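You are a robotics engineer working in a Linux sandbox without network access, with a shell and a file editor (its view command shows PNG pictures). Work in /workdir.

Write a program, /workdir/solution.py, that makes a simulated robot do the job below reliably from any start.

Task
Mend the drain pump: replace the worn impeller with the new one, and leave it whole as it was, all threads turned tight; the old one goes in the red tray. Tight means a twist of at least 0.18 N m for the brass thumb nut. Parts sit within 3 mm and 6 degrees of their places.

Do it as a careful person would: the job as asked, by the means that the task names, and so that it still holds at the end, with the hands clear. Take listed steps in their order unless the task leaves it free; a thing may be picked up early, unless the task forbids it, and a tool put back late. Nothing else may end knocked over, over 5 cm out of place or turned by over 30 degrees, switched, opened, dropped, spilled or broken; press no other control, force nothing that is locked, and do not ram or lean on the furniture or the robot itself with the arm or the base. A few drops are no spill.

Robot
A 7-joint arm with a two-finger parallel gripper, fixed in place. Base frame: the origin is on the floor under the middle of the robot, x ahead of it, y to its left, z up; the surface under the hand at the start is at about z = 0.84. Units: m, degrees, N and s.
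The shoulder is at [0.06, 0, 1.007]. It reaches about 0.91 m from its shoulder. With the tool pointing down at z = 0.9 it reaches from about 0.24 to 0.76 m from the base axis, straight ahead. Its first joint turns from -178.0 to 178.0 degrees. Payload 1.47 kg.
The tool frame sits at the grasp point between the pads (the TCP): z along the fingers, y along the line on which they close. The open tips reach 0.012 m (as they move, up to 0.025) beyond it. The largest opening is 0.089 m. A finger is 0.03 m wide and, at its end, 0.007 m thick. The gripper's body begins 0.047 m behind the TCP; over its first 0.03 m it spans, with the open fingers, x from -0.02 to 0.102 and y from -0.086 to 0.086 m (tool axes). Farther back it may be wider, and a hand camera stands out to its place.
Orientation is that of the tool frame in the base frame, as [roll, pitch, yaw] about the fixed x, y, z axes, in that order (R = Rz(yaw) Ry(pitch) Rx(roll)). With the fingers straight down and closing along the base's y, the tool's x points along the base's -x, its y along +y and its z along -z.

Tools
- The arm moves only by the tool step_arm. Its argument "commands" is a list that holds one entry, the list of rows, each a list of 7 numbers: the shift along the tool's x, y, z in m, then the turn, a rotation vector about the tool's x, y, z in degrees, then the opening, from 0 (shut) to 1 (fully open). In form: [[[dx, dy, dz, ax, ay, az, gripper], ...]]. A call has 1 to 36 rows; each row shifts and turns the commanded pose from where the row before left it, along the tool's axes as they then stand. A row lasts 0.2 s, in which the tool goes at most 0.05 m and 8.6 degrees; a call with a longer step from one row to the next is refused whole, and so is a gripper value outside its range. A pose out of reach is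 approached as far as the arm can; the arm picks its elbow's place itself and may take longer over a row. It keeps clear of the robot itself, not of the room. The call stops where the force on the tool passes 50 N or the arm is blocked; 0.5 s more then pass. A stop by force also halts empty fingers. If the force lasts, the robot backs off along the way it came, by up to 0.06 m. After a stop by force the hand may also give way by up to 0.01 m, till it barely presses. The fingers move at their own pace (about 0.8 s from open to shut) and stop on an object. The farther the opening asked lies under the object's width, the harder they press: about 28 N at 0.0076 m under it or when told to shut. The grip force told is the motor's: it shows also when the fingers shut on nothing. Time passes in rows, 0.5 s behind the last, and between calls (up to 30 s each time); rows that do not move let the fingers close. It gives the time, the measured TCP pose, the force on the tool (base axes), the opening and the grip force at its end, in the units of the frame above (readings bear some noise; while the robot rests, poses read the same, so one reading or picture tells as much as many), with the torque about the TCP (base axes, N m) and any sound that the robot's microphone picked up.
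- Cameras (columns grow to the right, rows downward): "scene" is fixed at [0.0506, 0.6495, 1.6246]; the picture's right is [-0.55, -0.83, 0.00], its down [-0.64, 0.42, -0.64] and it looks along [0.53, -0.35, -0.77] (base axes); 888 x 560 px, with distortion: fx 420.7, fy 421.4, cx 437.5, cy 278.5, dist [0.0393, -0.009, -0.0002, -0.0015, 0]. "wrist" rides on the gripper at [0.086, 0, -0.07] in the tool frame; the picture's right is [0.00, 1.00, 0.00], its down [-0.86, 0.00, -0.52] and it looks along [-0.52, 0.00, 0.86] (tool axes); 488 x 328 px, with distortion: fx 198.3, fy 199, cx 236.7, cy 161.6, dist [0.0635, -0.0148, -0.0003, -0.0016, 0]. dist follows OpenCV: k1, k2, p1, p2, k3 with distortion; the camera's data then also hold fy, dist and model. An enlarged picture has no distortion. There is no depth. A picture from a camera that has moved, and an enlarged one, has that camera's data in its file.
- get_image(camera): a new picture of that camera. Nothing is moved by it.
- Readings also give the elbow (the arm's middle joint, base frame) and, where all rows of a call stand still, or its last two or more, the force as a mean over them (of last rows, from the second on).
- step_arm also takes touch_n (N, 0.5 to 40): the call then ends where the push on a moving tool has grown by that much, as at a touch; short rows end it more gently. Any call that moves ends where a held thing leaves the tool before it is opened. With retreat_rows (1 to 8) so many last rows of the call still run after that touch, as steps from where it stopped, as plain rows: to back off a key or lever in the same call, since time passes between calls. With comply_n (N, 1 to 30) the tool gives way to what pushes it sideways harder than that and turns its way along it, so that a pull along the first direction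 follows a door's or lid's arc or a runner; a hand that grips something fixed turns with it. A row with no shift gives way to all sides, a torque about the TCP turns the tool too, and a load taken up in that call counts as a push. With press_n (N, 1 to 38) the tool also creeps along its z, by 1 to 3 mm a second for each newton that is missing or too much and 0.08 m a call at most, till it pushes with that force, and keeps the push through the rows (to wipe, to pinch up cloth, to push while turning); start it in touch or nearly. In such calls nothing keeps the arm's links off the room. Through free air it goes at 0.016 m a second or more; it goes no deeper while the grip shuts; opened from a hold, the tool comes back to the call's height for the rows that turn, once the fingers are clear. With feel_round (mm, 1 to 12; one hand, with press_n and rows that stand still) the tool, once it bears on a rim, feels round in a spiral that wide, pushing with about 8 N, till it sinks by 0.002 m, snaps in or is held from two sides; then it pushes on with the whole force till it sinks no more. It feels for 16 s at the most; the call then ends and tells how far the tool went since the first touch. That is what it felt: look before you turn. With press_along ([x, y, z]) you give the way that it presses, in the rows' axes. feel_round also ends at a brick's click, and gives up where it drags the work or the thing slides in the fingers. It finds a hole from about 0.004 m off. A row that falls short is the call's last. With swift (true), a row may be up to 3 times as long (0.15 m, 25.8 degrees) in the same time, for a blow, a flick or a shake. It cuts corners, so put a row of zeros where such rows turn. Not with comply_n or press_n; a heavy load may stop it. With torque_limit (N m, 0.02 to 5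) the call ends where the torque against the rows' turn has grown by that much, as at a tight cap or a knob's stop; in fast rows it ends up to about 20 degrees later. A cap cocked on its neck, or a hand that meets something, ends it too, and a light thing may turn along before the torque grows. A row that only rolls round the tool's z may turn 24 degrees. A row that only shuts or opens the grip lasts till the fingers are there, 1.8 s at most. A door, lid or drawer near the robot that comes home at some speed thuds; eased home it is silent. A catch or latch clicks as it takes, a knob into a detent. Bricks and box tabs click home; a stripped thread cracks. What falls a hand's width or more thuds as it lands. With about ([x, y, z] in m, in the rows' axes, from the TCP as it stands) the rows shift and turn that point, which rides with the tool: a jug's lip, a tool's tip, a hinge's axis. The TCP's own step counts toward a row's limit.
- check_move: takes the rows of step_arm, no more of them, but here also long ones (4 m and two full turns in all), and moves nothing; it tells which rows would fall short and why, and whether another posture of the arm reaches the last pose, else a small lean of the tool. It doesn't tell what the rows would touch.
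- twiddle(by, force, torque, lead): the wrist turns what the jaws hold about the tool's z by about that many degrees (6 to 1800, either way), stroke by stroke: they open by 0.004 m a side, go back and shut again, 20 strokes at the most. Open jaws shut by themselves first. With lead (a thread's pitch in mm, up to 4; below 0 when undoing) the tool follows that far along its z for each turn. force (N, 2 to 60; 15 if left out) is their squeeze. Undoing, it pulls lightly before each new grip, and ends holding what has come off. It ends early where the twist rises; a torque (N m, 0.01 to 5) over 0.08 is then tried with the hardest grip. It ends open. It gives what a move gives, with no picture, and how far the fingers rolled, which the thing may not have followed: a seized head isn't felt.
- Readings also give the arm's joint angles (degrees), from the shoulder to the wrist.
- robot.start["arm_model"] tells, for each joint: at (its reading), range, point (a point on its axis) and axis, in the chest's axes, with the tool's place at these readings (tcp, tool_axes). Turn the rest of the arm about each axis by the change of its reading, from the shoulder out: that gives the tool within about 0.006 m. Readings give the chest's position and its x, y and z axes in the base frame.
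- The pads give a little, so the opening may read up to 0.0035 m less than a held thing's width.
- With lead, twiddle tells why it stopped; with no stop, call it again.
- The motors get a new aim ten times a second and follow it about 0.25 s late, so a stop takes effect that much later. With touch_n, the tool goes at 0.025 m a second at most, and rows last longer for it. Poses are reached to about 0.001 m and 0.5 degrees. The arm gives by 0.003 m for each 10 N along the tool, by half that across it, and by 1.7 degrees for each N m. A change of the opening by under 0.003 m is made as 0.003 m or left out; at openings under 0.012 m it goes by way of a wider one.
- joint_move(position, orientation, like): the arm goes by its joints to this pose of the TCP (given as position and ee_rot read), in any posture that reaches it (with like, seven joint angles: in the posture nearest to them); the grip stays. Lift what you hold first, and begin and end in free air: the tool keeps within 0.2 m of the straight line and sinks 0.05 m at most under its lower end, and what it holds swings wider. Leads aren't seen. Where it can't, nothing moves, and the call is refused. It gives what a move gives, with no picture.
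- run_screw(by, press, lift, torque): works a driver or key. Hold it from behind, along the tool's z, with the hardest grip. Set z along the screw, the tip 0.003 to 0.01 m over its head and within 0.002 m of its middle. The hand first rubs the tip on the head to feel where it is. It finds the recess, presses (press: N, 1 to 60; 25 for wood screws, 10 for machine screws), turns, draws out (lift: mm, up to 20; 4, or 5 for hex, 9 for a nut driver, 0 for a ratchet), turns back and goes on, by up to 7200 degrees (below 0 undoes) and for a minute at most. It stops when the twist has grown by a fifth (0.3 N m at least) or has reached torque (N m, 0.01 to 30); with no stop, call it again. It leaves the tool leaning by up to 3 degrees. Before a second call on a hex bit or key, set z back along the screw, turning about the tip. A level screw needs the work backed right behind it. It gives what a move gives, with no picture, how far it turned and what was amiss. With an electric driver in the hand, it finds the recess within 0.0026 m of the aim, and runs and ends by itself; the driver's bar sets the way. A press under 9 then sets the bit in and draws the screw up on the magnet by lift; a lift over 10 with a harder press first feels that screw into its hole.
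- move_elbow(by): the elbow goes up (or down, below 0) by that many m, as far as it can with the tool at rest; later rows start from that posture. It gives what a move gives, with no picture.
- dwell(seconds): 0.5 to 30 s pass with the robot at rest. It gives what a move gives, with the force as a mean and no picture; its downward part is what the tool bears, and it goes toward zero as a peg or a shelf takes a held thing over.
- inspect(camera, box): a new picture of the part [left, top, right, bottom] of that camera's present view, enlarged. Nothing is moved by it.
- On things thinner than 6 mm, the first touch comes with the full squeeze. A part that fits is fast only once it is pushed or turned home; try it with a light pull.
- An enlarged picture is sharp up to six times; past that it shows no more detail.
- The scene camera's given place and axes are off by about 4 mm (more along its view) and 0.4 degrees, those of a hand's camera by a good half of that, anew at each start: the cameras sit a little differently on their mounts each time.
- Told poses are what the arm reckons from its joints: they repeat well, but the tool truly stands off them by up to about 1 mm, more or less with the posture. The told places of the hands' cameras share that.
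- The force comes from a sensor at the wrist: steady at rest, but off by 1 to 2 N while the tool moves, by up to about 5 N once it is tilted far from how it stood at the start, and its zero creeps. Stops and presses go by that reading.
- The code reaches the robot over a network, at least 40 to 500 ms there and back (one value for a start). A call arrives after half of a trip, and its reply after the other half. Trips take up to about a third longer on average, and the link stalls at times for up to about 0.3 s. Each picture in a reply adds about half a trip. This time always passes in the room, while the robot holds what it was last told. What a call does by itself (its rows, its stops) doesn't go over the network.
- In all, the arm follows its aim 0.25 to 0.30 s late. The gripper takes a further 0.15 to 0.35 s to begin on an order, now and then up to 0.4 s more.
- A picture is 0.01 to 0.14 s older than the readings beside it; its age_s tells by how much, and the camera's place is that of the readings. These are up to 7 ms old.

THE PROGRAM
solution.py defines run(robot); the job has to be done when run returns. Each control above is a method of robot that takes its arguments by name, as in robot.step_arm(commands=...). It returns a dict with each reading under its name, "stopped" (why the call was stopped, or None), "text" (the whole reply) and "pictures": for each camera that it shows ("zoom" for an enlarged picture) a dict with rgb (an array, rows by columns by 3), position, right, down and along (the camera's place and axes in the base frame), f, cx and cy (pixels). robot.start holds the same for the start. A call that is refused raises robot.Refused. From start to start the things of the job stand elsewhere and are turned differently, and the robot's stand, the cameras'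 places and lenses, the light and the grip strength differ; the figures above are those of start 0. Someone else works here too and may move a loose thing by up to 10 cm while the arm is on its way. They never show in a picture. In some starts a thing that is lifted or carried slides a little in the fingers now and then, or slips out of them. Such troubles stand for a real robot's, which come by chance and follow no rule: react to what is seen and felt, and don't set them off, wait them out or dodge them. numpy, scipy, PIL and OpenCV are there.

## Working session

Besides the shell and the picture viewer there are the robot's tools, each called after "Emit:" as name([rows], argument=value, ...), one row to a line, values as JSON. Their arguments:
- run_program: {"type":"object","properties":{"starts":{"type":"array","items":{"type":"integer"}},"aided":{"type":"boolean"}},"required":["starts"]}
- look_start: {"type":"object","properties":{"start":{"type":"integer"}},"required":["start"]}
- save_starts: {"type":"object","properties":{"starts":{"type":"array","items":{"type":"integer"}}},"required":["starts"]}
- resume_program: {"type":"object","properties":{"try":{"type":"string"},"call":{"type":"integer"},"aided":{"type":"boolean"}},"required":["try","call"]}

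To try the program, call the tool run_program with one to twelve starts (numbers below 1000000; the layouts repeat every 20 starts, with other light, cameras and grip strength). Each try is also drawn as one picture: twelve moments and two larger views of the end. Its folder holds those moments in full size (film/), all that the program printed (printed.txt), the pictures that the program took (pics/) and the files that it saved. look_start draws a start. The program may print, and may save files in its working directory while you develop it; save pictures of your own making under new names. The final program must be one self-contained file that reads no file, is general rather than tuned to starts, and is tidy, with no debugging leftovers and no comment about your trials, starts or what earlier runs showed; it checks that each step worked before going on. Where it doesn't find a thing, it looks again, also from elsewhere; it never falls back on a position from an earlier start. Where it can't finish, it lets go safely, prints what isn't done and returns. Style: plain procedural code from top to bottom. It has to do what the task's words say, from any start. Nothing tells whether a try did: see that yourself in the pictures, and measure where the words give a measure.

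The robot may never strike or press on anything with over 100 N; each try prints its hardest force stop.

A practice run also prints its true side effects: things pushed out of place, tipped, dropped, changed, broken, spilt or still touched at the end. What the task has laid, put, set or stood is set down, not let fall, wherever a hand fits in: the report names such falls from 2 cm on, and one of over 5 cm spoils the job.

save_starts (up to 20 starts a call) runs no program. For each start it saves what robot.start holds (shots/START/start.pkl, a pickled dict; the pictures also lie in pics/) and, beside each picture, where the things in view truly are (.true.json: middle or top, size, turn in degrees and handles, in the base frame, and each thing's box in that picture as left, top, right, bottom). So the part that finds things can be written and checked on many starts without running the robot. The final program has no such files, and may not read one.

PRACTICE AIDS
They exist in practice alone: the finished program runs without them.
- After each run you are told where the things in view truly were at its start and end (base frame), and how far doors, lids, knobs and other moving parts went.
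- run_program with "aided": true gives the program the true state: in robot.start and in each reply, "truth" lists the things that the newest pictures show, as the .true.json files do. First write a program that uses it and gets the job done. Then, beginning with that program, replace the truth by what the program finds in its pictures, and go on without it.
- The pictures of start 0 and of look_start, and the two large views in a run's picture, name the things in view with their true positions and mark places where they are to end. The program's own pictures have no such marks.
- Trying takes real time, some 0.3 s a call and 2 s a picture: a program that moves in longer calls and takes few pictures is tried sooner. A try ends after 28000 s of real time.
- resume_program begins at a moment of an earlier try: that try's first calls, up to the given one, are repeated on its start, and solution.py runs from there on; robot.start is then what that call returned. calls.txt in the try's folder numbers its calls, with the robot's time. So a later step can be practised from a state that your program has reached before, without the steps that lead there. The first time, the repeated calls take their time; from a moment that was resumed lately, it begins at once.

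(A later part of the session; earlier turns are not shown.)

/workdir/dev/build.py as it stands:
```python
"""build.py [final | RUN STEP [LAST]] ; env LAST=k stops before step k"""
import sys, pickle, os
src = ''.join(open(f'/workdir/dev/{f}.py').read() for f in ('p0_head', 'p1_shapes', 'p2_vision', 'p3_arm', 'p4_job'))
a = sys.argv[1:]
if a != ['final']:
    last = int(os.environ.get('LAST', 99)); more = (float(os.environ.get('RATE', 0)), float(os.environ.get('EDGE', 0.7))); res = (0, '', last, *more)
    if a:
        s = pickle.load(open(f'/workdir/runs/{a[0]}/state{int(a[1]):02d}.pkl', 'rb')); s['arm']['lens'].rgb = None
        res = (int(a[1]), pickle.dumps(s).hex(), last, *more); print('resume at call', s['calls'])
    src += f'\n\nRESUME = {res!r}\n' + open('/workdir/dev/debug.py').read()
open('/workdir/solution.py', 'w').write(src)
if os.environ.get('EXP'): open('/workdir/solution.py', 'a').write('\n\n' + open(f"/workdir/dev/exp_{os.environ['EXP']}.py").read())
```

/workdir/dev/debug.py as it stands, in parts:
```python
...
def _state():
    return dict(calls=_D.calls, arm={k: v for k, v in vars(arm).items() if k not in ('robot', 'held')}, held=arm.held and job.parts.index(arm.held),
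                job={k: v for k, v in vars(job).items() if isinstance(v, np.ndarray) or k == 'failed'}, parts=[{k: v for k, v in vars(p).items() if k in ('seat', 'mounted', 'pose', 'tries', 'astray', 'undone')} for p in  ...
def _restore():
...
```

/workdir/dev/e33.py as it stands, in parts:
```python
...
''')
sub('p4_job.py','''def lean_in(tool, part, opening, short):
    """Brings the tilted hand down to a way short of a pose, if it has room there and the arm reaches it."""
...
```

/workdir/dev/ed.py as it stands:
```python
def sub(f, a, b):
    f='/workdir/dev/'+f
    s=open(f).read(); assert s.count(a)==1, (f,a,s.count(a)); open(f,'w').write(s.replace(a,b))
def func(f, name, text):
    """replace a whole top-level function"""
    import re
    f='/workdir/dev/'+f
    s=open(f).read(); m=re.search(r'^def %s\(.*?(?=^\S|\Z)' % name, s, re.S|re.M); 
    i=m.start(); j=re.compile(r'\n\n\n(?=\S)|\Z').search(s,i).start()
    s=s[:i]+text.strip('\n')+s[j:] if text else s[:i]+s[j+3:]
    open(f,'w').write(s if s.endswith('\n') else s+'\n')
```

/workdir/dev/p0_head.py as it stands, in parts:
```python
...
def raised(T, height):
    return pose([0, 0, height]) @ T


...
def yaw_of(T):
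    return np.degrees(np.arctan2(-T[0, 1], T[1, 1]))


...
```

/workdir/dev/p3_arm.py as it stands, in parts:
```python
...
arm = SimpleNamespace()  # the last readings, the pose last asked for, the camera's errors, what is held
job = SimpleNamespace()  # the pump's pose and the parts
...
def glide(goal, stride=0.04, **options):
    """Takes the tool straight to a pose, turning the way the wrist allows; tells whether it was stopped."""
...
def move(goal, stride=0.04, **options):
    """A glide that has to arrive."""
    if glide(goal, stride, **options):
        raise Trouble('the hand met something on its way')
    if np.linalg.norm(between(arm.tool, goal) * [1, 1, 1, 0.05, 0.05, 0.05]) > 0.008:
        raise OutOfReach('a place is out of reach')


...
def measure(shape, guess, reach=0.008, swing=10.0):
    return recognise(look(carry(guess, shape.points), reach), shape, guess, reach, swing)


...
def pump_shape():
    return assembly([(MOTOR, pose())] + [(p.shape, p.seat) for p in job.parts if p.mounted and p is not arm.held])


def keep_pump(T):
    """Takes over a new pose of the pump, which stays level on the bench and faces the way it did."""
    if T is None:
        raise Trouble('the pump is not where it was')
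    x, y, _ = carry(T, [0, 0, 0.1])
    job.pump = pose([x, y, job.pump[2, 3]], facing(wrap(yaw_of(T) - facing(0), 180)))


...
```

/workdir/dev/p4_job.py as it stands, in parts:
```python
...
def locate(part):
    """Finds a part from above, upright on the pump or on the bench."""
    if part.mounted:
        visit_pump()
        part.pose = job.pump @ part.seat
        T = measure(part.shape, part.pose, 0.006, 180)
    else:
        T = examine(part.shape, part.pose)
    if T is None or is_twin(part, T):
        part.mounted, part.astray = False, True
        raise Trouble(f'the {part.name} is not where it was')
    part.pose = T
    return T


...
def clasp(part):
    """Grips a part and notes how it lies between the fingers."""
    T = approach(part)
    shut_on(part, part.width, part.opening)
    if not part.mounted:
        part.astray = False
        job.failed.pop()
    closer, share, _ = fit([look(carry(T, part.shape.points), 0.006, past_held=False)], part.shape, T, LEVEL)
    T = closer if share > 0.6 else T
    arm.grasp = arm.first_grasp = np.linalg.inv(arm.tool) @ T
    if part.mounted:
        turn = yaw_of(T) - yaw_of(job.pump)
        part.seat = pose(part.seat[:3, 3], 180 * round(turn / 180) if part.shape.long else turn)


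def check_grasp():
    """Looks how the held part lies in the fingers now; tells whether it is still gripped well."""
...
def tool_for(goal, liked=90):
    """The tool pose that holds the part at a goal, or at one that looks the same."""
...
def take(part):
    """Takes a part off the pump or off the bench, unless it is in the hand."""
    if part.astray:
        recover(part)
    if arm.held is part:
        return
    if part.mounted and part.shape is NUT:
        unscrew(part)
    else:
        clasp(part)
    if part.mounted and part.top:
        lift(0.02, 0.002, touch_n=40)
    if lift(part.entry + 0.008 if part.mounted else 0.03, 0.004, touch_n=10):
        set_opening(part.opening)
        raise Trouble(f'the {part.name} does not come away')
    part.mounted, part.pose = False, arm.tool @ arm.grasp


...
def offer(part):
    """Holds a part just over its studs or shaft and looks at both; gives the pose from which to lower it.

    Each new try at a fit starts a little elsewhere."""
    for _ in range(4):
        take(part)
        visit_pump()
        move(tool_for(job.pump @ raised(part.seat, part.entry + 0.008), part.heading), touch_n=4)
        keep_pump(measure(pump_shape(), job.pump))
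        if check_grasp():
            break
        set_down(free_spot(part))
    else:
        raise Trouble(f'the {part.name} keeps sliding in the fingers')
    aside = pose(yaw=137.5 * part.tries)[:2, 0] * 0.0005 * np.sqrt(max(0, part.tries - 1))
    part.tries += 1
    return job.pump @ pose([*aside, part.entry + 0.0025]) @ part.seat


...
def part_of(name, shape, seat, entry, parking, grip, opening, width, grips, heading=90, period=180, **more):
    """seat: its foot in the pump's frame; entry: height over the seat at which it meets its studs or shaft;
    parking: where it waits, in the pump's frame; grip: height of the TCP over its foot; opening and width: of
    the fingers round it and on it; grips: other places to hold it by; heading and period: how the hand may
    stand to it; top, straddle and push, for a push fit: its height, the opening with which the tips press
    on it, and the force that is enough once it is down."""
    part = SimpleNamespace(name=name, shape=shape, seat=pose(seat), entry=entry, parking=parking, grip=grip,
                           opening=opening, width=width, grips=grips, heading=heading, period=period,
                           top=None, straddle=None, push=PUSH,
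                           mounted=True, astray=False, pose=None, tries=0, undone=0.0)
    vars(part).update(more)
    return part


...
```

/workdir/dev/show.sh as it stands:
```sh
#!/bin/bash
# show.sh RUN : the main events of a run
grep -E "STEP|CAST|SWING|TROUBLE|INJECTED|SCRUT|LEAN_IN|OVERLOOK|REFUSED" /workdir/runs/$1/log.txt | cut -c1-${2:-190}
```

```bash
cd /workdir/dev; cat > e34.py <<'E'
from ed import *
sub('p4_job.py','''    if part.mounted:
        turn = yaw_of(T) - yaw_of(job.pump)''','''    if part.mounted and not part.moved:
        turn = yaw_of(T) - yaw_of(job.pump)''')
sub('p4_job.py','''    """Grips a part and notes how it lies between the fingers."""''','''    """Grips a part and notes how it lies between the fingers and, at first, how it sat on the pump."""''')
sub('p4_job.py','''    part.mounted, part.pose = False, arm.tool @ arm.grasp
''','''    part.mounted, part.moved, part.pose = False, True, arm.tool @ arm.grasp
''')
sub('p4_job.py','mounted=True, astray=False, pose=None','mounted=True, moved=False, astray=False, pose=None')
sub('p4_job.py','''        move(tool_for(job.pump @ raised(part.seat, part.entry + 0.008), part.heading), touch_n=4)
        keep_pump(measure(pump_shape(), job.pump))
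        if check_grasp():
            break
''','''        if not glide(tool_for(job.pump @ raised(part.seat, part.entry + 0.008), part.heading), touch_n=4):
            keep_pump(measure(pump_shape(), job.pump))
            if check_grasp():
                break
''')
sub('debug.py',"'tries', 'astray', 'undone')","'tries', 'astray', 'undone', 'moved')")
E
python e34.py; RATE=0.3 EDGE=0.6 python build.py
```

```text
(no output)
```

Emit:
run_program(starts=[115,135,132,145])

```text
start 115: the program ran to its end; ended at 1707 s after 873 calls; force stops 0; side effects: none; picture: runs/023_start115/film.png
truly, at the start (base frame, m): new impeller middle [0.61, 0.32, 0.852], turned -70.0 degrees; red pump gasket middle [0.63, 0.12, 0.921], turned -90.0 degrees; grey pump chamber middle [0.63, 0.118, 0.937], turned -90.0 degrees; cream wear plate middle [0.63, 0.12, 0.954], turned -90.0 degrees; blue pump cover middle [0.63, 0.12, 0.97], turned -90.0 degrees; brass thumb nut middle [0.63, 0.168, 0.973], turned -90.0 degrees; brass thumb nut middle [0.63, 0.072, 0.973], turned -90.0 degrees; pump scrap top [0.624, -0.078, 0.844], turned -86.0 degrees
truly, at the end (base frame, m): new impeller middle [0.63, 0.12, 0.929], turned -90.0 degrees; red pump gasket middle [0.629, 0.12, 0.921], turned -90.0 degrees; grey pump chamber middle [0.63, 0.117, 0.937], turned -90.0 degrees; cream wear plate middle [0.385, 0.182, 0.843], turned -90.0 degrees; blue pump cover middle [0.405, -0.019, 0.853], turned -90.0 degrees; yellow shaft cap middle [0.63, 0.12, 0.944], turned 100.0 degrees; brass thumb nut middle [0.491, 0.193, 0.85], turned 40.0 degrees; worn impeller middle [0.623, -0.079, 0.852], turned -86.0 degrees; pump scrap top [0.624, -0.078, 0.844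], turned -86.0 degrees; drain pump motor middle [0.63, 0.12, 0.905], turned -90.0 degrees; green spares tray middle [0.61, 0.32, 0.847], turned -90.0 degrees; red tray middle [0.624, -0.078, 0.852], turned -86.0 degrees
truly, parts that move: spray bottle trigger turns from 0 (shut) to 20 (open) degrees: -0 at the start, -0 to -0 on the way, -0 at the end; stud press lever turns from 0 (shut) to 38 (open) degrees: -0 at the start, -0 to -0 on the way, -0 at the end; bag sealer arm turns from 0 (shut) to 24 (open) degrees: -0 at the start, -0 to -0 on the way, -0 at the end; stud press ram slides from 0 (shut) to 46 (open) mm: -0 at the start, -0 to -0 on the way, -0 at the end
Trouble: the right nut slipped out of the fingers.
Trouble: the wear plate slipped out of the fingers.
Trouble: the cap slipped out of the fingers.
Trouble: the cap slipped out of the fingers.
Trouble: the chamber is not where it was.
Trouble: the chamber slipped out of the fingers.
Trouble: the wear plate slipped out of the fingers.
Trouble: the wear plate does not slide down the studs.
Trouble: the wear plate does not slide down the studs.
Trouble: the wear plate does not slide down the studs.
Trouble: the wear plate does not slide down the studs.
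Trouble: the wear plate does not slide down the studs.
Trouble: the wear plate does not slide down the studs.
Trouble: the wear plate does not slide down the studs.
Trouble: the wear plate does not slide down the studs.
Trouble: the wear plate does not slide down the studs.
Not done: put back the wear plate; put back the cover; screw on the left nut; screw on the right nut; tighten the left nut; tighten the right nut; check the pump.

start 135: the program ran to its end; ended at 1964 s after 954 calls; force stops 0; side effects: none; picture: runs/023_start135/film.png
truly, at the start (base frame, m): new impeller middle [0.61, 0.32, 0.852], turned -70.0 degrees; red pump gasket middle [0.63, 0.12, 0.921], turned -90.0 degrees; grey pump chamber middle [0.63, 0.118, 0.937], turned -90.0 degrees; cream wear plate middle [0.63, 0.12, 0.954], turned -90.0 degrees; blue pump cover middle [0.63, 0.12, 0.97], turned -90.0 degrees; brass thumb nut middle [0.63, 0.168, 0.973], turned -90.0 degrees; brass thumb nut middle [0.63, 0.072, 0.973], turned -90.0 degrees; pump scrap top [0.624, -0.078, 0.844], turned -86.0 degrees; drain pump motor middle [0.63, 0.12, 0.905], turned -90.0 degrees
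truly, at the end (base frame, m): new impeller middle [0.632, 0.12, 0.929], turned -91.0 degrees; red pump gasket middle [0.631, 0.12, 0.921], turned -91.0 degrees; grey pump chamber middle [0.631, 0.118, 0.937], turned -91.0 degrees; cream wear plate middle [0.631, 0.12, 0.954], turned 89.0 degrees; blue pump cover middle [0.632, 0.119, 0.97], turned -91.0 degrees; yellow shaft cap middle [0.631, 0.12, 0.944], turned -120.0 degrees; brass thumb nut middle [0.632, 0.168, 0.973], turned -3.0 degrees; brass thumb nut middle [0.63, 0.072, 0.973], turned 4.0 degrees; worn impeller middle [0.625, -0.08, 0.852], turned -86.0 degrees; pump scrap top [0.624, -0.078, 0.844], turned -86.0 degrees; drain pump motor middle [0.631, 0.12, 0.905], turned -91.0 degrees; red tray middle [0.624, -0.078, 0.852], turned -86.0 degrees; green spares tray middle [0.61, 0.32, 0.847], turned -90.0 degrees; drain pump leaflet middle [0.955, 0.022, 0.973], turned -90.0 degrees; sponge middle [0.88, 0.3, 0.856]
truly, parts that move: bag sealer arm turns from 0 (shut) to 24 (open) degrees: -0 at the start, -0 to -0 on the way, -0 at the end
Trouble: the wear plate slipped out of the fingers.
Trouble: the chamber slipped out of the fingers.
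Trouble: the chamber slipped out of the fingers.
Trouble: the wear plate slipped out of the fingers.
The pump is mended.

start 132: the program ran to its end; ended at 2904 s after 1232 calls; force stops 0; side effects: pump worn was dropped, not set down; picture: runs/023_start132/film.png
truly, at the start (base frame, m): new impeller middle [0.61, 0.32, 0.852], turned -70.0 degrees; red pump gasket middle [0.63, 0.12, 0.921], turned -90.0 degrees; grey pump chamber middle [0.63, 0.118, 0.937], turned -90.0 degrees; cream wear plate middle [0.63, 0.12, 0.954], turned -90.0 degrees; blue pump cover middle [0.63, 0.12, 0.97], turned -90.0 degrees; brass thumb nut middle [0.63, 0.168, 0.973], turned -90.0 degrees; brass thumb nut middle [0.63, 0.072, 0.973], turned -90.0 degrees; pump scrap top [0.616, -0.061, 0.844], turned -88.0 degrees; red tray middle [0.616, -0.061, 0.852], turned -88.0 degrees
truly, at the end (base frame, m): new impeller middle [0.629, 0.119, 0.929], turned -90.0 degrees; red pump gasket middle [0.629, 0.12, 0.921], turned -90.0 degrees; grey pump chamber middle [0.629, 0.117, 0.937], turned -90.0 degrees; cream wear plate middle [0.629, 0.119, 0.954], turned 90.0 degrees; blue pump cover middle [0.628, 0.119, 0.97], turned -90.0 degrees; yellow shaft cap middle [0.629, 0.12, 0.944], turned 81.0 degrees; brass thumb nut middle [0.629, 0.168, 0.973], turned 1.0 degrees; brass thumb nut middle [0.629, 0.072, 0.973], turned -112.0 degrees; worn impeller middle [0.617, -0.063, 0.852], turned 92.0 degrees; pump scrap top [0.616, -0.061, 0.844], turned -88.0 degrees; drain pump motor middle [0.629, 0.12, 0.905], turned -90.0 degrees; red tray middle [0.616, -0.061, 0.852], turned -88.0 degrees; green spares tray middle [0.61, 0.32, 0.847], turned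 -90.0 degrees; drain pump leaflet middle [0.943, 0.025, 0.973], turned -90.0 degrees; spray bottle trigger middle [1.0, 0.284, 1.065], turned to -0.0 degrees (shut 0.0, open 20.0); stud press lever middle [0.806, 0.51, 1.162], turned to -0.0 degrees (shut 0.0, open 38.0)
truly, parts that move: spray bottle trigger turns from 0 (shut) to 20 (open) degrees: -0 at the start, -0 to -0 on the way, -0 at the end; stud press lever turns from 0 (shut) to 38 (open) degrees: -0 at the start, -0 to -0 on the way, -0 at the end; bag sealer arm turns from 0 (shut) to 24 (open) degrees: -0 at the start, -0 to -0 on the way, -0 at the end; stud press ram slides from 0 (shut) to 46 (open) mm: -0 at the start, -0 to -0 on the way, -0 at the end
Trouble: the right nut slipped out of the fingers.
Trouble: the wear plate slipped out of the fingers.
Trouble: the cap slipped out of the fingers.
Trouble: the hand cannot get at the cap.
Trouble: the hand cannot get at the cap.
Trouble: the hand cannot get at the cap.
Trouble: the worn impeller slipped out of the fingers.
Trouble: the cap slipped out of the fingers.
Trouble: the wear plate slipped out of the fingers.
Trouble: the cover slipped out of the fingers.
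The pump is mended.

start 145: the program ran to its end; ended at 4125 s after 2125 calls; force stops 0; side effects: none; picture: runs/023_start145/film.png
truly, at the start (base frame, m): new impeller middle [0.622, -0.17, 0.852], turned -115.0 degrees; red pump gasket middle [0.495, -0.325, 0.921], turned -135.0 degrees; grey pump chamber middle [0.493, -0.327, 0.937], turned -135.0 degrees; cream wear plate middle [0.495, -0.325, 0.954], turned -135.0 degrees; blue pump cover middle [0.495, -0.325, 0.97], turned -135.0 degrees; brass thumb nut middle [0.529, -0.291, 0.973], turned -135.0 degrees; brass thumb nut middle [0.461, -0.359, 0.973], turned -135.0 degrees; pump scrap top [0.352, -0.442, 0.844], turned -135.0 degrees; drain pump motor middle [0.495, -0.325, 0.905], turned -135.0 degrees; green spares tray middle [0.622, -0.17, 0.847], turned -135.0 degrees
truly, at the end (base frame, m): red pump gasket middle [0.495, -0.333, 0.921], turned -130.0 degrees; grey pump chamber middle [0.494, -0.335, 0.937], turned -130.0 degrees; cream wear plate middle [0.495, -0.333, 0.954], turned -130.0 degrees; blue pump cover middle [0.514, -0.342, 0.97], turned -105.0 degrees; yellow shaft cap middle [0.496, -0.333, 0.944], turned -160.0 degrees; brass thumb nut middle [0.515, -0.342, 0.984], turned -27.0 degrees; brass thumb nut middle [0.435, -0.189, 0.85], turned -131.0 degrees; worn impeller middle [0.349, -0.444, 0.852], turned 46.0 degrees; pump scrap top [0.349, -0.444, 0.844], turned -134.0 degrees; drain pump motor middle [0.496, -0.333, 0.905], turned -130.0 degrees; green spares tray middle [0.622, -0.17, 0.847], turned -135.0 degrees; red tray middle [0.349, -0.444, 0.852], turned -134.0 degrees; press stud middle [0.778, -0.184, 0.842], turned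 45.0 degrees; press stud middle [0.803, -0.159, 0.842], turned 45.0 degrees
truly, parts that move: spray bottle trigger turns from 0 (shut) to 20 (open) degrees: -0 at the start, -0 to -0 on the way, -0 at the end; stud press lever turns from 0 (shut) to 38 (open) degrees: -0 at the start, -0 to -0 on the way, -0 at the end; bag sealer arm turns from 0 (shut) to 24 (open) degrees: -0 at the start, -0 to -0 on the way, -0 at the end; brown mailer front wall turns from 90 (shut) to 0 (open) degrees: -0 at the start, -0 to -0 on the way, -0 at the end; stud press ram slides from 0 (shut) to 46 (open) mm: -0 at the start, -0 to -0 on the way, -0 at the end
Trouble: the wear plate slipped out of the fingers.
Trouble: the worn impeller slipped out of the fingers.
Trouble: the fingers do not get round the worn impeller.
Trouble: the fingers do not get round the worn impeller.
Trouble: the chamber slipped out of the fingers.
Trouble: the wear plate slipped out of the fingers.
Trouble: the left nut slipped out of the fingers.
Trouble: the left nut keeps sliding in the fingers.
Trouble: the left nut keeps sliding in the fingers.
Trouble: the left nut keeps sliding in the fingers.
Trouble: the left nut keeps sliding in the fingers.
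Trouble: the left nut keeps sliding in the fingers.
Trouble: the left nut keeps sliding in the fingers.
Trouble: the left nut keeps sliding in the fingers.
Trouble: the left nut keeps sliding in the fingers.
Trouble: the left nut keeps sliding in the fingers.
Not done: screw on the left nut; screw on the right nut; tighten the left nut; tighten the right nut; check the pump.
```

```bash
cd /workdir/dev; ./show.sh 023_start115 150 | grep -v OVERLOOK | tail -22; echo; ./show.sh 023_start145 150 | grep -v OVERLOOK | tail -32 | head -22; echo;  ./show.sh 023_start132 150 | grep -v OVERLOOK | sed -n '/STEP 6/,/STEP 8/p'
```

```text
 569 1137.8 SCRUT chamber guess [-211 271 1 | y1 tilt 2] got [-211 271 1 | y1 tilt 0] mid [-211 271 15 | y1 tilt 0] TRUE [] from 563 cpu 42
 591 1199.9 INJECTED chamber (-164.3 212.0 179.6 | 0.4 l0.0)
 591 1203.1 TROUBLE the chamber slipped out of the fingers
 601 1235.0 SCRUT chamber guess [-235 260 0 | y67 tilt 0] got [-235 259 1 | y67 tilt 0] mid [-235 259 15 | y67 tilt 0] TRUE [] from 595 cpu 40
 640 1325.5 STEP 11 slide_on ['wear plate'] cpu 285
 659 1349.0 INJECTED wear plate (-93.6 24.6 179.8 | 0.5 l0.0)
 659 1353.3 TROUBLE the wear plate slipped out of the fingers
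 669 1379.9 SCRUT wear plate guess [-99 26 0 | y175 tilt 3] got [-99 26 1 | y175 tilt 0] mid [-99 26 4 | y175 tilt 0] TRUE [] from 663 cpu 21
 676 1417.6 LEAN_IN wear plate [-103 -29 30 | y-95 tilt 170] open 0.039 part at [-99 26 0 | y175 tilt 0]
 688 1447.2 LEAN_IN wear plate [-225 115 30 | y90 tilt 170] open 0.039 part at [-225 60 0 | y0 tilt 0]
 704 1486.0 SCRUT wear plate guess [-225 60 -0 | y-180 tilt 4] got [-225 59 0 | y-0 tilt 0] mid [-225 59 3 | y-0 tilt 0] TRUE [] from 698 cpu 22
 734 1547.8 TROUBLE the wear plate does not slide down the studs
 744 1560.8 TROUBLE the wear plate does not slide down the studs
 760 1578.7 TROUBLE the wear plate does not slide down the studs
 775 1597.1 TROUBLE the wear plate does not slide down the studs
 791 1615.5 TROUBLE the wear plate does not slide down the studs
 807 1633.0 TROUBLE the wear plate does not slide down the studs
 823 1651.2 TROUBLE the wear plate does not slide down the studs
 840 1670.6 TROUBLE the wear plate does not slide down the studs
 854 1683.9 TROUBLE the wear plate does not slide down the studs
 854 1683.9 STEP 12 put_down [] cpu 349
 865 1703.0 STEP 13 clear_off [] cpu 349

 651 1615.6 SCRUT chamber guess [-165 243 -2 | y179 tilt 0] got [-164 243 -0 | y179 tilt 0] mid [-164 243 13 | y179 tilt 0] TRUE [] from 645 cpu 38
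 686 1708.2 STEP 11 slide_on ['wear plate'] cpu 523
 708 1740.6 INJECTED wear plate (-0.5 1.0 179.6 | 45.1 l0.0)
 708 1745.8 TROUBLE the wear plate slipped out of the fingers
 722 1788.7 SCRUT wear plate guess [-98 19 11 | y-178 tilt 7] got [-105 19 1 | y-175 tilt 0] mid [-105 19 4 | y-175 tilt 0] TRUE [] from 716 cpu 21
 729 1827.5 LEAN_IN wear plate [-100 -36 29 | y-85 tilt 170] open 0.039 part at [-105 19 0 | y-175 tilt 0]
 741 1858.6 LEAN_IN wear plate [-245 56 31 | y90 tilt 170] open 0.039 part at [-245 0 0 | y0 tilt 0]
 757 1899.8 SCRUT wear plate guess [-246 -1 -3 | y1 tilt 6] got [-244 -1 1 | y0 tilt 0] mid [-244 -1 4 | y0 tilt 0] TRUE [] from 751 cpu 22
 789 1967.0 STEP 12 slide_on ['cover'] cpu 595
 828 2018.9 STEP 13 screw_on ['left nut'] cpu 596
 844 2040.4 INJECTED left nut (0.4 -0.1 180.4 | 45.1 l0.0)
 844 2044.9 TROUBLE the left nut slipped out of the fingers
 854 2068.2 SCRUT left nut guess [-14 -184 29 | y46 tilt 144] got None mid  TRUE [] from 848 cpu 14
 860 2099.2 SCRUT left nut guess [-35 -92 17 | y-87 tilt 76] got None mid  TRUE [] from 854 cpu 13
 868 2131.7 SCRUT left nut guess [-2 -168 23 | y-115 tilt 96] got None mid  TRUE [] from 862 cpu 14
 874 2160.0 SCRUT left nut guess [-68 -15 30 | y163 tilt 142] got None mid  TRUE [] from 868 cpu 13
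 882 2198.1 SCRUT left nut guess [-5 -10 135 | y60 tilt 34] got None mid  TRUE [] from 876 cpu 16
 890 2237.8 SCRUT left nut guess [-5 -7 138 | y37 tilt 33] got None mid  TRUE [] from 884 cpu 16
 900 2282.4 SCRUT left nut guess [-144 -123 -12 | y71 tilt 27] got [-142 -109 -0 | y-41 tilt 1] mid [-142 -110 10 | y-41 tilt 1] TRUE [] from 894 cpu 
 922 2332.1 TROUBLE a place is out of reach
 923 2333.7 SWING (494.5 -324.2 1110.1 | 44.9 l0.0)
1043 2515.9 TROUBLE the left nut keeps sliding in the fingers

 285  606.2 STEP 6 park ['cap'] cpu 81
 304  629.7 INJECTED cap (-59.7 0.5 180.2 | 0.0 l0.0)
 304  633.2 TROUBLE the cap slipped out of the fingers
 314  656.5 SCRUT cap guess [-56 -19 16 | y23 tilt 107] got [-43 -15 17 | y-166 tilt 93] mid [-49 -16 17 | y-166 tilt 93] TRUE [] from 308 cpu 14
 316  671.9 TROUBLE the hand cannot get at the cap
 325  712.5 SCRUT cap guess [-143 -146 19 | y-138 tilt 133] got None mid  TRUE [] from 319 cpu 11
 331  738.7 SCRUT cap guess [-149 85 14 | y-49 tilt 114] got None mid  TRUE [] from 325 cpu 11
 341  777.3 SCRUT cap guess [-61 55 117 | y-177 tilt 62] got None mid  TRUE [] from 335 cpu 12
 349  810.4 SCRUT cap guess [-120 79 11 | y-152 tilt 67] got None mid  TRUE [] from 343 cpu 10
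 357  841.9 SCRUT cap guess [-149 84 14 | y-32 tilt 100] got None mid  TRUE [] from 351 cpu 11
 371  894.7 SCRUT cap guess [-142 -165 15 | y61 tilt 83] got None mid  TRUE [] from 365 cpu 11
 379  927.4 SCRUT cap guess [-139 95 13 | y-98 tilt 59] got None mid  TRUE [] from 373 cpu 10
 391  968.9 SCRUT cap guess [-55 -17 14 | y-1 tilt 89] got [-55 -16 16 | y4 tilt 87] mid [-50 -15 16 | y4 tilt 87] TRUE [] from 385 cpu 13
 393  984.0 TROUBLE the hand cannot get at the cap
 402 1021.6 SCRUT cap guess [-57 -19 14 | y22 tilt 106] got [-43 -14 17 | y-164 tilt 95] mid [-48 -15 16 | y-164 tilt 95] TRUE [] from 396 cpu 13
 404 1036.9 TROUBLE the hand cannot get at the cap
 413 1073.9 SCRUT cap guess [-149 84 15 | y-50 tilt 118] got None mid  TRUE [] from 407 cpu 10
 419 1102.4 SCRUT cap guess [-143 -147 19 | y-139 tilt 134] got None mid  TRUE [] from 413 cpu 11
 429 1139.4 SCRUT cap guess [-66 55 108 | y180 tilt 59] got None mid  TRUE [] from 423 cpu 11
 437 1172.8 SCRUT cap guess [-119 78 13 | y-156 tilt 65] got None mid  TRUE [] from 431 cpu 11
 445 1204.8 SCRUT cap guess [-145 59 14 | y55 tilt 89] got None mid  TRUE [] from 439 cpu 9
 459 1253.8 SCRUT cap guess [-146 -136 12 | y-85 tilt 107] got None mid  TRUE [] from 453 cpu 11
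 465 1281.7 SCRUT cap guess [-139 -165 15 | y75 tilt 84] got None mid  TRUE [] from 459 cpu 10
 473 1313.3 SCRUT cap guess [-145 81 15 | y106 tilt 118] got None mid  TRUE [] from 467 cpu 10
 485 1353.6 SCRUT cap guess [-55 -16 14 | y-0 tilt 89] got [-54 -17 20 | y16 tilt 89] mid [-49 -16 20 | y16 tilt 89] TRUE [] from 479 cpu 12
 492 1384.7 LEAN_IN cap [-67 -21 39 | y-163 tilt 169] open 0.028 part at [-54 -17 20 | y16 tilt 89]
 504 1413.8 LEAN_IN cap [-139 18 28 | y90 tilt 170] open 0.028 part at [-140 5 8 | y-90 tilt 90]
 520 1450.0 SCRUT cap guess [-145 -0 16 | y-1 tilt 105] got [-139 -1 -0 | y85 tilt 1] mid [-139 -1 5 | y85 tilt 1] TRUE [] from 514 cpu 13
 520 1450.0 STEP 7 discard ['worn impeller'] cpu 442
 540 1490.8 INJECTED worn impeller (-13.3 -184.5 63.0 | 0.1 l0.0)
 540 1498.0 TROUBLE the worn impeller slipped out of the fingers
 550 1534.7 SCRUT worn impeller guess [-12 -183 4 | y-178 tilt 1] got [-13 -183 4 | y2 tilt 0] mid [-13 -183 12 | y2 tilt 0] TRUE [] from 544 cpu 37
 557 1582.8 LEAN_IN worn impeller [-13 -184 30 | y-178 tilt 180] open 0.048 part at [-13 -183 4 | y2 tilt 0]
 567 1610.9 LEAN_IN worn impeller [-140 -221 27 | y30 tilt 180] open 0.048 part at [-140 -220 0 | y-150 tilt 0]
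 581 1658.1 SCRUT worn impeller guess [-139 -221 -2 | y30 tilt 1] got [-139 -221 0 | y-150 tilt 0] mid [-139 -221 8 | y-150 tilt 0] TRUE [] from 575 c
 609 1732.5 STEP 8 fit_impeller ['new impeller'] cpu 547
```

View /workdir/runs/023_start115/film.png

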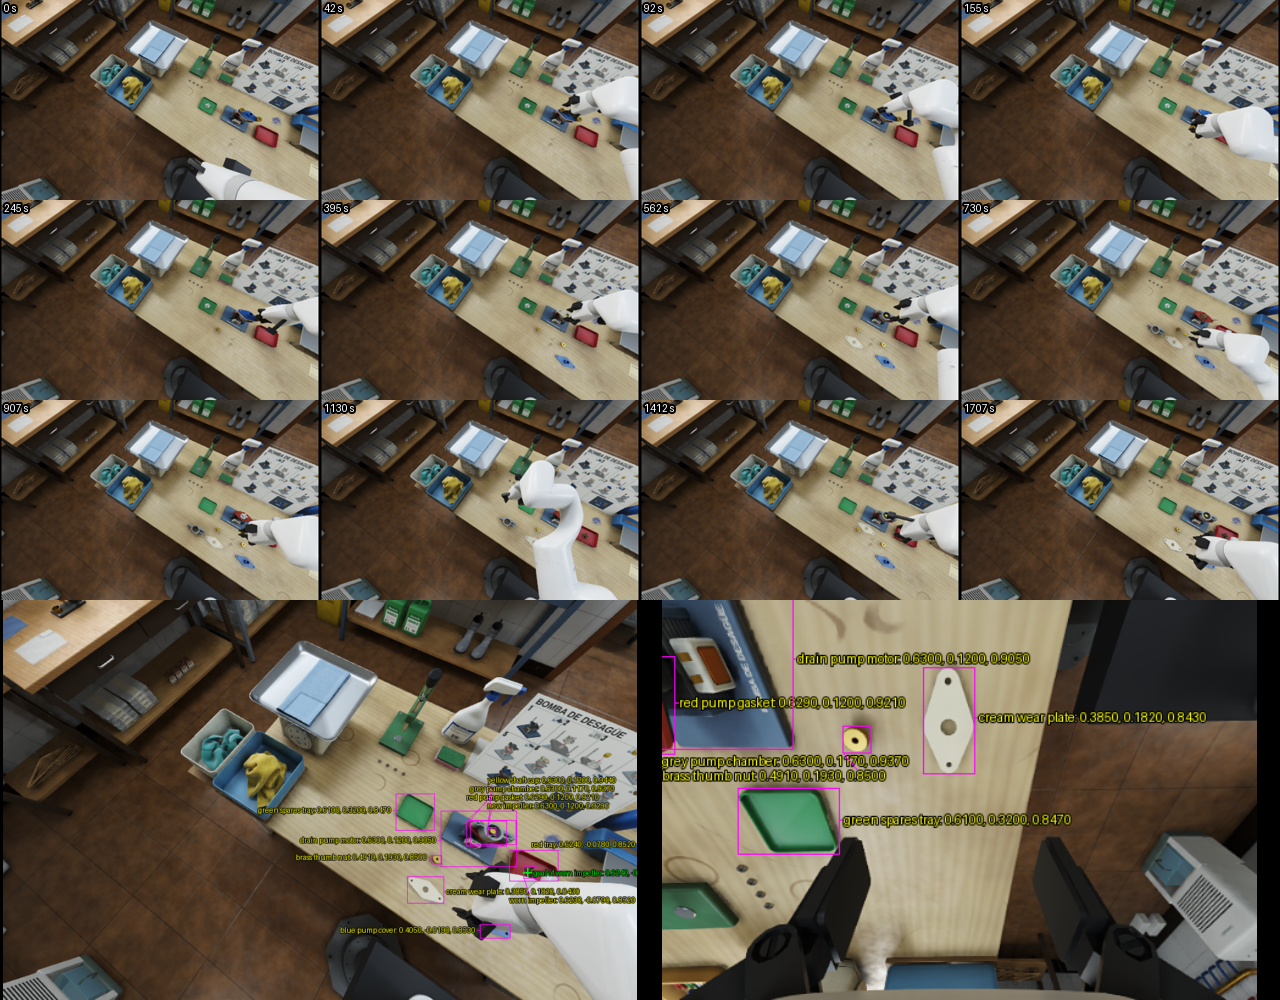

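```bash
cd /workdir/runs; r(){ awk -v a=$2 -v b=$3 '$1>=a && $1<=b' $1/log.txt | grep -v "fit motor U\|plate U" | cut -c1-150; echo; }; r 023_start115 712 760; grep -E "grasp wear" 023_start115/log.txt | cut -c1-130
```

```text
 712 1519.0   fit plate L (405.0 181.4 840.2 | -0.6 l0.1) q0.95 p1.00  
 713 1521.2    . step 1 {'touch_n': 5} p [405.4, 180.6, 861.7] q7 123.7 F [-0.1, 0.3, 1.3] Tz 0.0 w 0.0699  
 714 1521.2   fit plate L (405.4 181.7 840.6 | -0.7 l0.2) q0.96 p1.00  
 715 1522.4    . step 1  p [405.3, 180.6, 861.7] q7 123.7 F [-0.2, 0.2, 1.3] Tz 0.0 w 0.0699  
 716 1523.3    . step 1  p [405.7, 182.2, 862.9] q7 124.1 F [-0.1, 0.1, 1.3] Tz -0.01 w 0.0699  
 717 1524.2    . step 1  p [405.7, 182.0, 862.8] q7 123.3 F [-0.2, 0.3, 1.2] Tz -0.01 w 0.0699  
 718 1525.1    . step 1  p [404.6, 181.0, 862.7] q7 123.2 F [0.0, 0.2, 1.3] Tz -0.01 w 0.0699  
 719 1525.9    . step 1  p [405.7, 181.5, 862.6] q7 123.1 F [-0.1, 0.1, 1.3] Tz -0.01 w 0.0699  
 720 1526.8    . step 1  p [405.6, 181.6, 862.7] q7 123.6 F [0.1, 0.2, 1.2] Tz -0.01 w 0.0699  
 721 1527.7    . step 1  p [405.4, 181.6, 862.6] q7 123.2 F [-0.1, 0.3, 1.1] Tz -0.01 w 0.0699  
 722 1529.5    . step 1  p [405.2, 181.6, 862.8] q7 123.2 F [-0.1, 0.3, 1.2] Tz -0.01 w 0.058  
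 723 1529.5   fit plate L (405.3 181.5 840.9 | -0.7 l0.2) q0.94 p1.00  
 724 1532.0    . step 8 {'touch_n': 10} p [404.9, 181.5, 892.7] q7 124.4 F [0.0, 0.4, 0.6] Tz -0.01 w 0.058  
 725 1533.9    . step 6  p [404.4, 180.6, 1019.8] q7 127.5 F [0.1, 0.1, 0.9] Tz -0.01 w 0.058  
 726 1537.0    . step 12  p [630.3, 119.3, 1019.7] q7 92.3 F [0.3, 0.3, 0.9] Tz -0.01 w 0.058  
 727 1537.0   fit motor L (629.5 120.0 839.4 | 0.3 l0.1) q0.84 p1.00  
 728 1538.9    . step 1 {'touch_n': 4} p [629.1, 120.2, 998.2] q7 91.2 F [0.0, 0.1, 0.9] Tz -0.01 w 0.058  
 729 1538.9   fit motor L (629.7 120.7 839.4 | 0.1 l0.0) q0.83 p1.00  
 730 1538.9   fit plate F (629.2 119.5 976.9 | 0.2 l0.3) q0.93 p1.00  
 730 1538.9   fit plate F (629.2 119.5 976.9 | 0.2 l0.3) q0.93 p1.00  
 730 1538.9   fit plate F (627.8 125.9 974.1 | -1.9 l3.0) q0.42 p1.00  
 730 1538.9   fit plate F (629.2 119.6 976.8 | 0.2 l0.3) q0.92 p1.00  
 730 1538.9  grasp wear plate True (0.8 -0.1 21.3 | 89.7 l0.3) slide [-0.1 -0.6  0.6] [-0.3  0.5  0.1]
 731 1540.7    . step 2  p [629.5, 121.3, 992.3] q7 91.0 F [-0.1, 0.3, 0.8] Tz 0.0 w 0.058  
 732 1544.6    . step 17 {'touch_n': 4} p [629.7, 120.8, 974.6] q7 90.3 F [0.1, 0.1, 1.8] Tz -0.01 w 0.058 STOP ['stopped in row 16: the force on the 
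 733 1546.0    . step 5 {'touch_n': 4} p [629.7, 120.8, 974.6] q7 90.2 F [0.3, 0.1, 1.8] Tz -0.01 w 0.058 STOP ['stopped in row 4: the force on the to
 734 1547.8    . step 6 {'touch_n': 10} p [629.7, 121.0, 997.4] q7 90.5 F [-0.1, 0.5, 0.4] Tz -0.02 w 0.058  
 734 1547.8 TROUBLE the wear plate does not slide down the studs
 735 1548.9    . step 1  p [629.5, 120.9, 1019.2] q7 90.6 F [-0.2, 0.1, 1.0] Tz -0.02 w 0.058  
 736 1549.8    . step 1  p [629.3, 120.8, 1018.8] q7 90.9 F [0.0, 0.3, 0.7] Tz 0.0 w 0.058  
 737 1549.8   fit motor L (629.6 119.2 839.4 | -0.3 l0.0) q0.83 p1.00  
 738 1551.8    . step 1 {'touch_n': 4} p [629.2, 120.0, 997.2] q7 91.4 F [-0.2, 0.4, 0.9] Tz -0.01 w 0.058  
 739 1551.8   fit motor L (629.5 119.3 839.3 | -0.4 l0.0) q0.85 p1.00  
 740 1551.8   fit plate F (629.2 119.1 975.7 | -0.4 l0.9) q0.92 p1.00  
 740 1551.8   fit plate F (629.2 119.1 975.7 | -0.4 l0.9) q0.92 p1.00  
 740 1551.8   fit plate F (628.2 123.8 973.1 | -2.0 l3.1) q0.46 p1.00  
 740 1551.8   fit plate F (629.2 119.1 975.6 | -0.4 l0.8) q0.92 p1.00  
 740 1551.8  grasp wear plate True (0.9 0.2 21.6 | 89.8 l0.8) slide [-0.5 -0.8  0.3] [-0.9  0.5  0.1]
 741 1553.6    . step 2  p [629.5, 119.8, 991.9] q7 90.9 F [-0.1, 0.5, 1.0] Tz -0.01 w 0.058  
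 742 1557.4    . step 17 {'touch_n': 4} p [629.7, 120.4, 974.5] q7 90.2 F [0.2, 0.5, 1.9] Tz -0.01 w 0.058 STOP ['stopped in row 16: the force on the 
 743 1558.9    . step 5 {'touch_n': 4} p [629.6, 120.4, 974.5] q7 90.1 F [-0.1, 0.5, 1.7] Tz 0.0 w 0.058 STOP ['stopped in row 4: the force on the too
 744 1560.8    . step 6 {'touch_n': 10} p [629.4, 120.1, 997.8] q7 90.4 F [-0.1, 0.4, 0.7] Tz 0.0 w 0.058  
 744 1560.8 TROUBLE the wear plate does not slide down the studs
 745 1561.7    . step 1  p [629.3, 120.2, 1018.5] q7 90.6 F [0.0, 0.6, 0.5] Tz -0.01 w 0.058  
 746 1562.5    . step 1  p [629.3, 118.9, 1018.5] q7 90.5 F [0.0, 0.4, 0.9] Tz 0.0 w 0.058  
 747 1562.5   fit motor L (629.5 119.4 839.4 | -0.3 l0.0) q0.83 p1.00  
 748 1564.5    . step 1 {'touch_n': 4} p [629.7, 119.7, 997.4] q7 90.3 F [0.1, -0.1, 1.2] Tz 0.01 w 0.058  
 749 1564.5   fit motor L (629.6 119.5 839.3 | -0.4 l0.1) q0.88 p1.00  
 750 1564.5   fit plate F (630.0 118.8 976.2 | -0.5 l0.2) q0.93 p1.00  
 750 1564.5   fit plate F (630.0 118.8 976.2 | -0.5 l0.2) q0.93 p1.00  
 750 1564.5   fit plate F (629.9 118.9 976.1 | -0.5 l0.2) q0.93 p1.00  
 750 1564.5   fit plate F (629.9 118.9 976.1 | -0.5 l0.2) q0.93 p1.00  
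 750 1564.5  grasp wear plate True (1.3 -0.1 21.2 | 89.9 l1.0) slide [-0.1 -1.1  0.7] [-1.   0.7 -0.1]
 751 1566.3    . step 2  p [630.0, 119.6, 991.9] q7 90.1 F [-0.1, 0.4, 1.1] Tz 0.0 w 0.058  
 752 1567.2    . step 1  p [628.6, 119.7, 991.9] q7 90.2 F [0.1, 0.4, 1.0] Tz 0.0 w 0.058  
 753 1568.1    . step 1  p [629.3, 119.3, 991.7] q7 89.9 F [0.0, 0.5, 0.7] Tz 0.0 w 0.058  
 754 1569.0    . step 1  p [630.2, 120.0, 992.8] q7 89.9 F [-0.1, 0.5, 0.7] Tz -0.01 w 0.058  
 755 1569.8    . step 1  p [628.8, 120.5, 991.9] q7 90.3 F [0.1, 0.6, 1.0] Tz 0.0 w 0.058  
 756 1570.7    . step 1  p [629.4, 119.2, 991.4] q7 90.0 F [0.0, 0.3, 0.8] Tz -0.01 w 0.058  
 757 1571.6    . step 1  p [629.4, 120.1, 992.5] q7 89.9 F [-0.1, 0.4, 0.9] Tz -0.01 w 0.058  
 758 1575.3    . step 17 {'touch_n': 4} p [629.3, 120.6, 974.6] q7 89.3 F [0.1, 0.2, 1.8] Tz 0.0 w 0.058 STOP ['stopped in row 16: the force on the to
 759 1576.8    . step 5 {'touch_n': 4} p [629.3, 120.6, 974.6] q7 89.2 F [0.1, 0.2, 1.7] Tz -0.02 w 0.058 STOP ['stopped in row 4: the force on the to
 760 1578.7    . step 6 {'touch_n': 10} p [629.3, 120.4, 998.1] q7 89.4 F [-0.1, 0.4, 0.7] Tz 0.0 w 0.058  
 760 1578.7 TROUBLE the wear plate does not slide down the studs

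 730 1538.9  grasp wear plate True (0.8 -0.1 21.3 | 89.7 l0.3) slide [-0.1 -0.6  0.6] [-0.3  0.5  0.1]
 740 1551.8  grasp wear plate True (0.9 0.2 21.6 | 89.8 l0.8) slide [-0.5 -0.8  0.3] [-0.9  0.5  0.1]
 750 1564.5  grasp wear plate True (1.3 -0.1 21.2 | 89.9 l1.0) slide [-0.1 -1.1  0.7] [-1.   0.7 -0.1]
 766 1584.0  grasp wear plate True (0.3 0.0 20.8 | 89.9 l1.5) slide [-0.3 -0.1  1.1] [-1.4  0.8 -0.1]
 781 1601.0  grasp wear plate True (1.0 0.1 21.7 | 89.8 l1.7) slide [-0.3 -0.8  0.2] [-1.7  0.8  0. ]
 797 1619.2  grasp wear plate True (1.2 -0.6 20.8 | 89.9 l1.9) slide [ 0.4 -1.1  1. ] [-1.9  0.8 -0. ]
 813 1637.0  grasp wear plate True (0.4 -0.3 20.9 | 89.8 l2.2) slide [ 0.1 -0.3  0.9] [-2.2  0.8  0. ]
 829 1655.1  grasp wear plate True (1.2 -0.4 21.6 | 89.8 l2.8) slide [ 0.1 -1.   0.3] [-2.8  0.8  0. ]
 846 1674.3  grasp wear plate True (0.9 0.0 22.4 | 89.8 l3.3) slide [-0.3 -0.7 -0.5] [-3.3  1.   0. ]
 860 1695.3  grasp wear plate True (0.6 0.2 21.5 | 89.8 l2.8) slide [-0.4 -0.4  0.3] [-2.8  0.1  0.1]
```

```bash
cd /workdir/runs; r(){ awk -v a=$2 -v b=$3 '$1>=a && $1<=b' $1/log.txt | grep -v "fit motor U\|nut U" | cut -c1-$4; echo; }; grep "fit nut L" 023_start145/log.txt | awk '$1<200' | tail -2; r 023_start145 919 936 230; awk '$1>936' 023_start145/log.txt | grep -E "STOP|grasp|motor L" | cut -c1-140 | head -30
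```

```text
 156  300.2   fit nut L (331.0 -291.7 868.8 | 16.0 l0.4) q0.86 p0.98  
 161  308.2   fit nut L (332.2 -291.5 840.2 | 16.0 l0.0) q0.94 p1.00  
 919 2325.0   fit nut L (316.2 -300.6 840.7 | -86.0 l0.2) q0.93 p0.92  
 920 2327.8    . step 8 {'touch_n': 10} p [316.5, -301.4, 903.5] q7 141.5 F [-1.1, 0.2, -1.6] Tz 0.0 w 0.0265  
 921 2329.5    . step 5  p [316.0, -300.8, 1020.7] q7 137.8 F [-0.8, 0.4, -1.4] Tz 0.0 w 0.0265  
 922 2332.1    . step 9  p [488.2, -328.0, 1024.6] q7 126.4 F [-17.7, -2.5, 7.8] Tz -0.09 w 0.0261  
 922 2332.1 TROUBLE a place is out of reach
 923 2333.7    . step 4  p [494.9, -322.3, 1110.4] q7 122.8 F [-0.9, 0.3, -1.5] Tz 0.02 w 0.0261  
 923 2333.7 SWING (494.5 -324.2 1110.1 | 44.9 l0.0)
 924 2336.5    . join 0  p [494.5, -324.2, 1110.2] q7 98.4 F [-0.6, 0.3, -1.7] Tz 0.01 w 0.0261  
 925 2337.9    . step 3  p [494.9, -323.6, 1020.3] q7 98.2 F [-1.0, 0.5, -1.6] Tz 0.01 w 0.0261  
 926 2337.9   fit motor L (495.8 -333.1 840.1 | -39.7 l0.2) q0.59 p1.00  
 927 2340.4    . step 2 {'touch_n': 4} p [509.2, -312.0, 1018.5] q7 97.5 F [0.1, 0.8, 0.9] Tz 0.03 w 0.0261 STOP ['stopped in row 2: the force on the tool changed by as much as was asked; th']
 928 2342.4    . step 5  p [470.6, -220.3, 1018.8] q7 101.0 F [-0.8, 0.1, -1.7] Tz 0.01 w 0.0261  
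 930 2344.4    . step 3  p [434.4, -188.2, 1019.7] q7 102.5 F [-0.7, 0.3, -1.5] Tz 0.0 w 0.0261  
 931 2349.9    . step 3 {'touch_n': 4} p [434.6, -188.8, 901.9] q7 102.6 F [-0.7, 0.7, -1.5] Tz 0.0 w 0.0261  
 932 2349.9   fit nut F (437.1 -185.7 865.2 | -65.9 l2.6) q0.78 p0.96  
 932 2349.9   fit nut F (437.1 -185.6 865.2 | -65.9 l2.7) q0.77 p0.96  
 932 2349.9   fit nut F (437.2 -185.5 865.0 | -65.9 l2.7) q0.79 p0.96  
 932 2349.9   fit nut F (437.4 -185.4 864.8 | -65.9 l2.6) q0.79 p0.96  
 932 2349.9  grasp left nut False (-4.1 0.1 36.9 | 116.3 l2.8) slide [-1.6  3.3 -4.8] [-3.2 -0.5  0. ]
 933 2352.1    . step 5 {'touch_n': 3} p [431.9, -192.2, 885.3] q7 102.1 F [-0.7, 0.6, -1.3] Tz 0.0 w 0.0261  
 934 2354.9    . step 12 {'touch_n': 2.5} p [432.3, -192.4, 873.4] q7 102.1 F [-0.8, 0.5, -0.6] Tz 0.0 w 0.0261 STOP ['stopped in row 10: the force on the tool changed by as much as was asked; t']
 935 2356.3    . step 1  p [432.3, -192.4, 873.4] q7 102.1 F [-0.9, 0.5, -0.7] Tz 0.0 w 0.0374  
 936 2358.5    . step 1 {'touch_n': 6} p [432.3, -192.4, 909.0] q7 102.1 F [-0.9, 0.3, -1.2] Tz 0.0 w 0.0374  

 960 2388.4   fit motor L (495.7 -333.2 840.1 | -39.7 l0.2) q0.58 p1.00  
 964 2396.2   fit motor L (495.7 -333.2 840.1 | -39.7 l0.1) q0.62 p0.98  
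 965 2398.2    . step 2 {'touch_n': 4} p [498.4, -334.0, 1027.5] q7 92.6 F [-1.1, 0.5, -0.5] Tz 0.0 w 0.0269 STOP ['stopped in row 1: the fo
 970 2407.7  grasp left nut True (0.0 0.3 33.0 | 132.7 l0.1) slide [-0.6 -0.   0.1] [ 0.   0.  -0.3]
 972 2412.3    . step 12 {'touch_n': 2.5} p [434.1, -188.3, 873.7] q7 102.1 F [-0.8, 0.6, -0.5] Tz 0.0 w 0.0269 STOP ['stopped in row 7: the
 998 2445.7   fit motor L (495.7 -333.0 840.1 | -39.6 l0.1) q0.65 p1.00  
 999 2448.3    . step 2 {'touch_n': 4} p [509.2, -316.1, 1018.7] q7 93.5 F [0.0, 0.8, 1.3] Tz 0.02 w 0.0261 STOP ['stopped in row 2: the for
1004 2457.8  grasp left nut True (0.1 -0.2 33.2 | 148.2 l0.2) slide [ 0.2  0.1 -0. ] [ 0.   0.  -0.2]
1006 2462.4    . step 12 {'touch_n': 2.5} p [434.0, -188.8, 874.2] q7 102.9 F [-1.1, 0.6, -0.6] Tz 0.01 w 0.0261 STOP ['stopped in row 7: th
1032 2495.9   fit motor L (495.8 -333.1 840.1 | -39.6 l0.1) q0.63 p0.97  
1033 2498.2    . step 2 {'touch_n': 4} p [505.1, -321.9, 1019.1] q7 92.0 F [-0.3, 0.8, 1.1] Tz 0.01 w 0.0269 STOP ['stopped in row 1: the fo
1038 2507.7  grasp left nut True (-0.1 0.0 32.5 | 163.5 l0.2) slide [-0.2 -0.  -0. ] [-0.   0.  -0.2]
1040 2512.3    . step 12 {'touch_n': 2.5} p [433.3, -189.0, 873.4] q7 103.0 F [-0.8, 0.5, -0.6] Tz -0.01 w 0.0269 STOP ['stopped in row 7: t
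1063 2542.5   fit motor L (495.7 -333.2 840.1 | -39.6 l0.1) q0.63 p0.99  
1064 2544.8    . step 2 {'touch_n': 4} p [502.5, -323.7, 1018.8] q7 91.1 F [-0.9, 0.1, -0.5] Tz -0.01 w 0.0261 STOP ['stopped in row 1: the 
1069 2554.3  grasp left nut True (-0.7 0.2 33.0 | 178.8 l0.2) slide [-0.  -0.1 -0. ] [-0.   0.  -0.1]
1071 2558.9    . step 12 {'touch_n': 2.5} p [433.0, -189.5, 874.0] q7 103.2 F [-1.2, 0.8, -0.3] Tz 0.01 w 0.0261 STOP ['stopped in row 7: th
1097 2592.3   fit motor L (495.8 -333.2 840.1 | -39.7 l0.2) q0.63 p0.98  
1098 2594.7    . step 2 {'touch_n': 4} p [504.3, -322.4, 1019.1] q7 90.9 F [-1.0, 0.3, -0.1] Tz -0.02 w 0.0269 STOP ['stopped in row 1: the 
1103 2604.2  grasp left nut True (1.1 -0.0 32.6 | -165.8 l0.1) slide [ 0.1  0.1 -0.1] [-0.  0. -0.]
1105 2608.8    . step 12 {'touch_n': 2.5} p [434.7, -187.5, 873.7] q7 103.1 F [-1.2, 0.8, -0.6] Tz 0.0 w 0.0269 STOP ['stopped in row 7: the
1131 2642.1   fit motor L (495.8 -333.0 840.1 | -39.7 l0.2) q0.61 p0.98  
1132 2644.6    . step 2 {'touch_n': 4} p [506.3, -319.1, 1019.2] q7 91.5 F [-1.0, 0.7, -0.2] Tz -0.01 w 0.0261 STOP ['stopped in row 2: the 
1137 2654.2  grasp left nut True (0.3 -0.1 32.8 | -150.4 l0.3) slide [ 0.1  0.1 -0. ] [-0.   0.  -0.1]
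1139 2658.6    . step 12 {'touch_n': 2.5} p [433.7, -187.7, 874.1] q7 103.0 F [-1.1, 0.5, -0.1] Tz -0.01 w 0.0261 STOP ['stopped in row 6: t
1165 2692.2   fit motor L (495.7 -333.0 840.1 | -39.7 l0.2) q0.65 p0.96  
1166 2694.6    . step 2 {'touch_n': 4} p [505.3, -319.8, 1018.7] q7 91.1 F [-0.4, 1.0, 0.9] Tz 0.02 w 0.0269 STOP ['stopped in row 1: the fo
1171 2704.2  grasp left nut True (0.1 -0.1 32.8 | -135.5 l0.1) slide [0.  0.2 0. ] [-0.  0. -0.]
1173 2708.8    . step 12 {'touch_n': 2.5} p [433.3, -187.4, 873.7] q7 103.5 F [-1.3, 0.3, -0.7] Tz 0.0 w 0.0269 STOP ['stopped in row 7: the
1199 2742.1   fit motor L (495.7 -332.9 840.1 | -39.7 l0.2) q0.64 p0.98  
```

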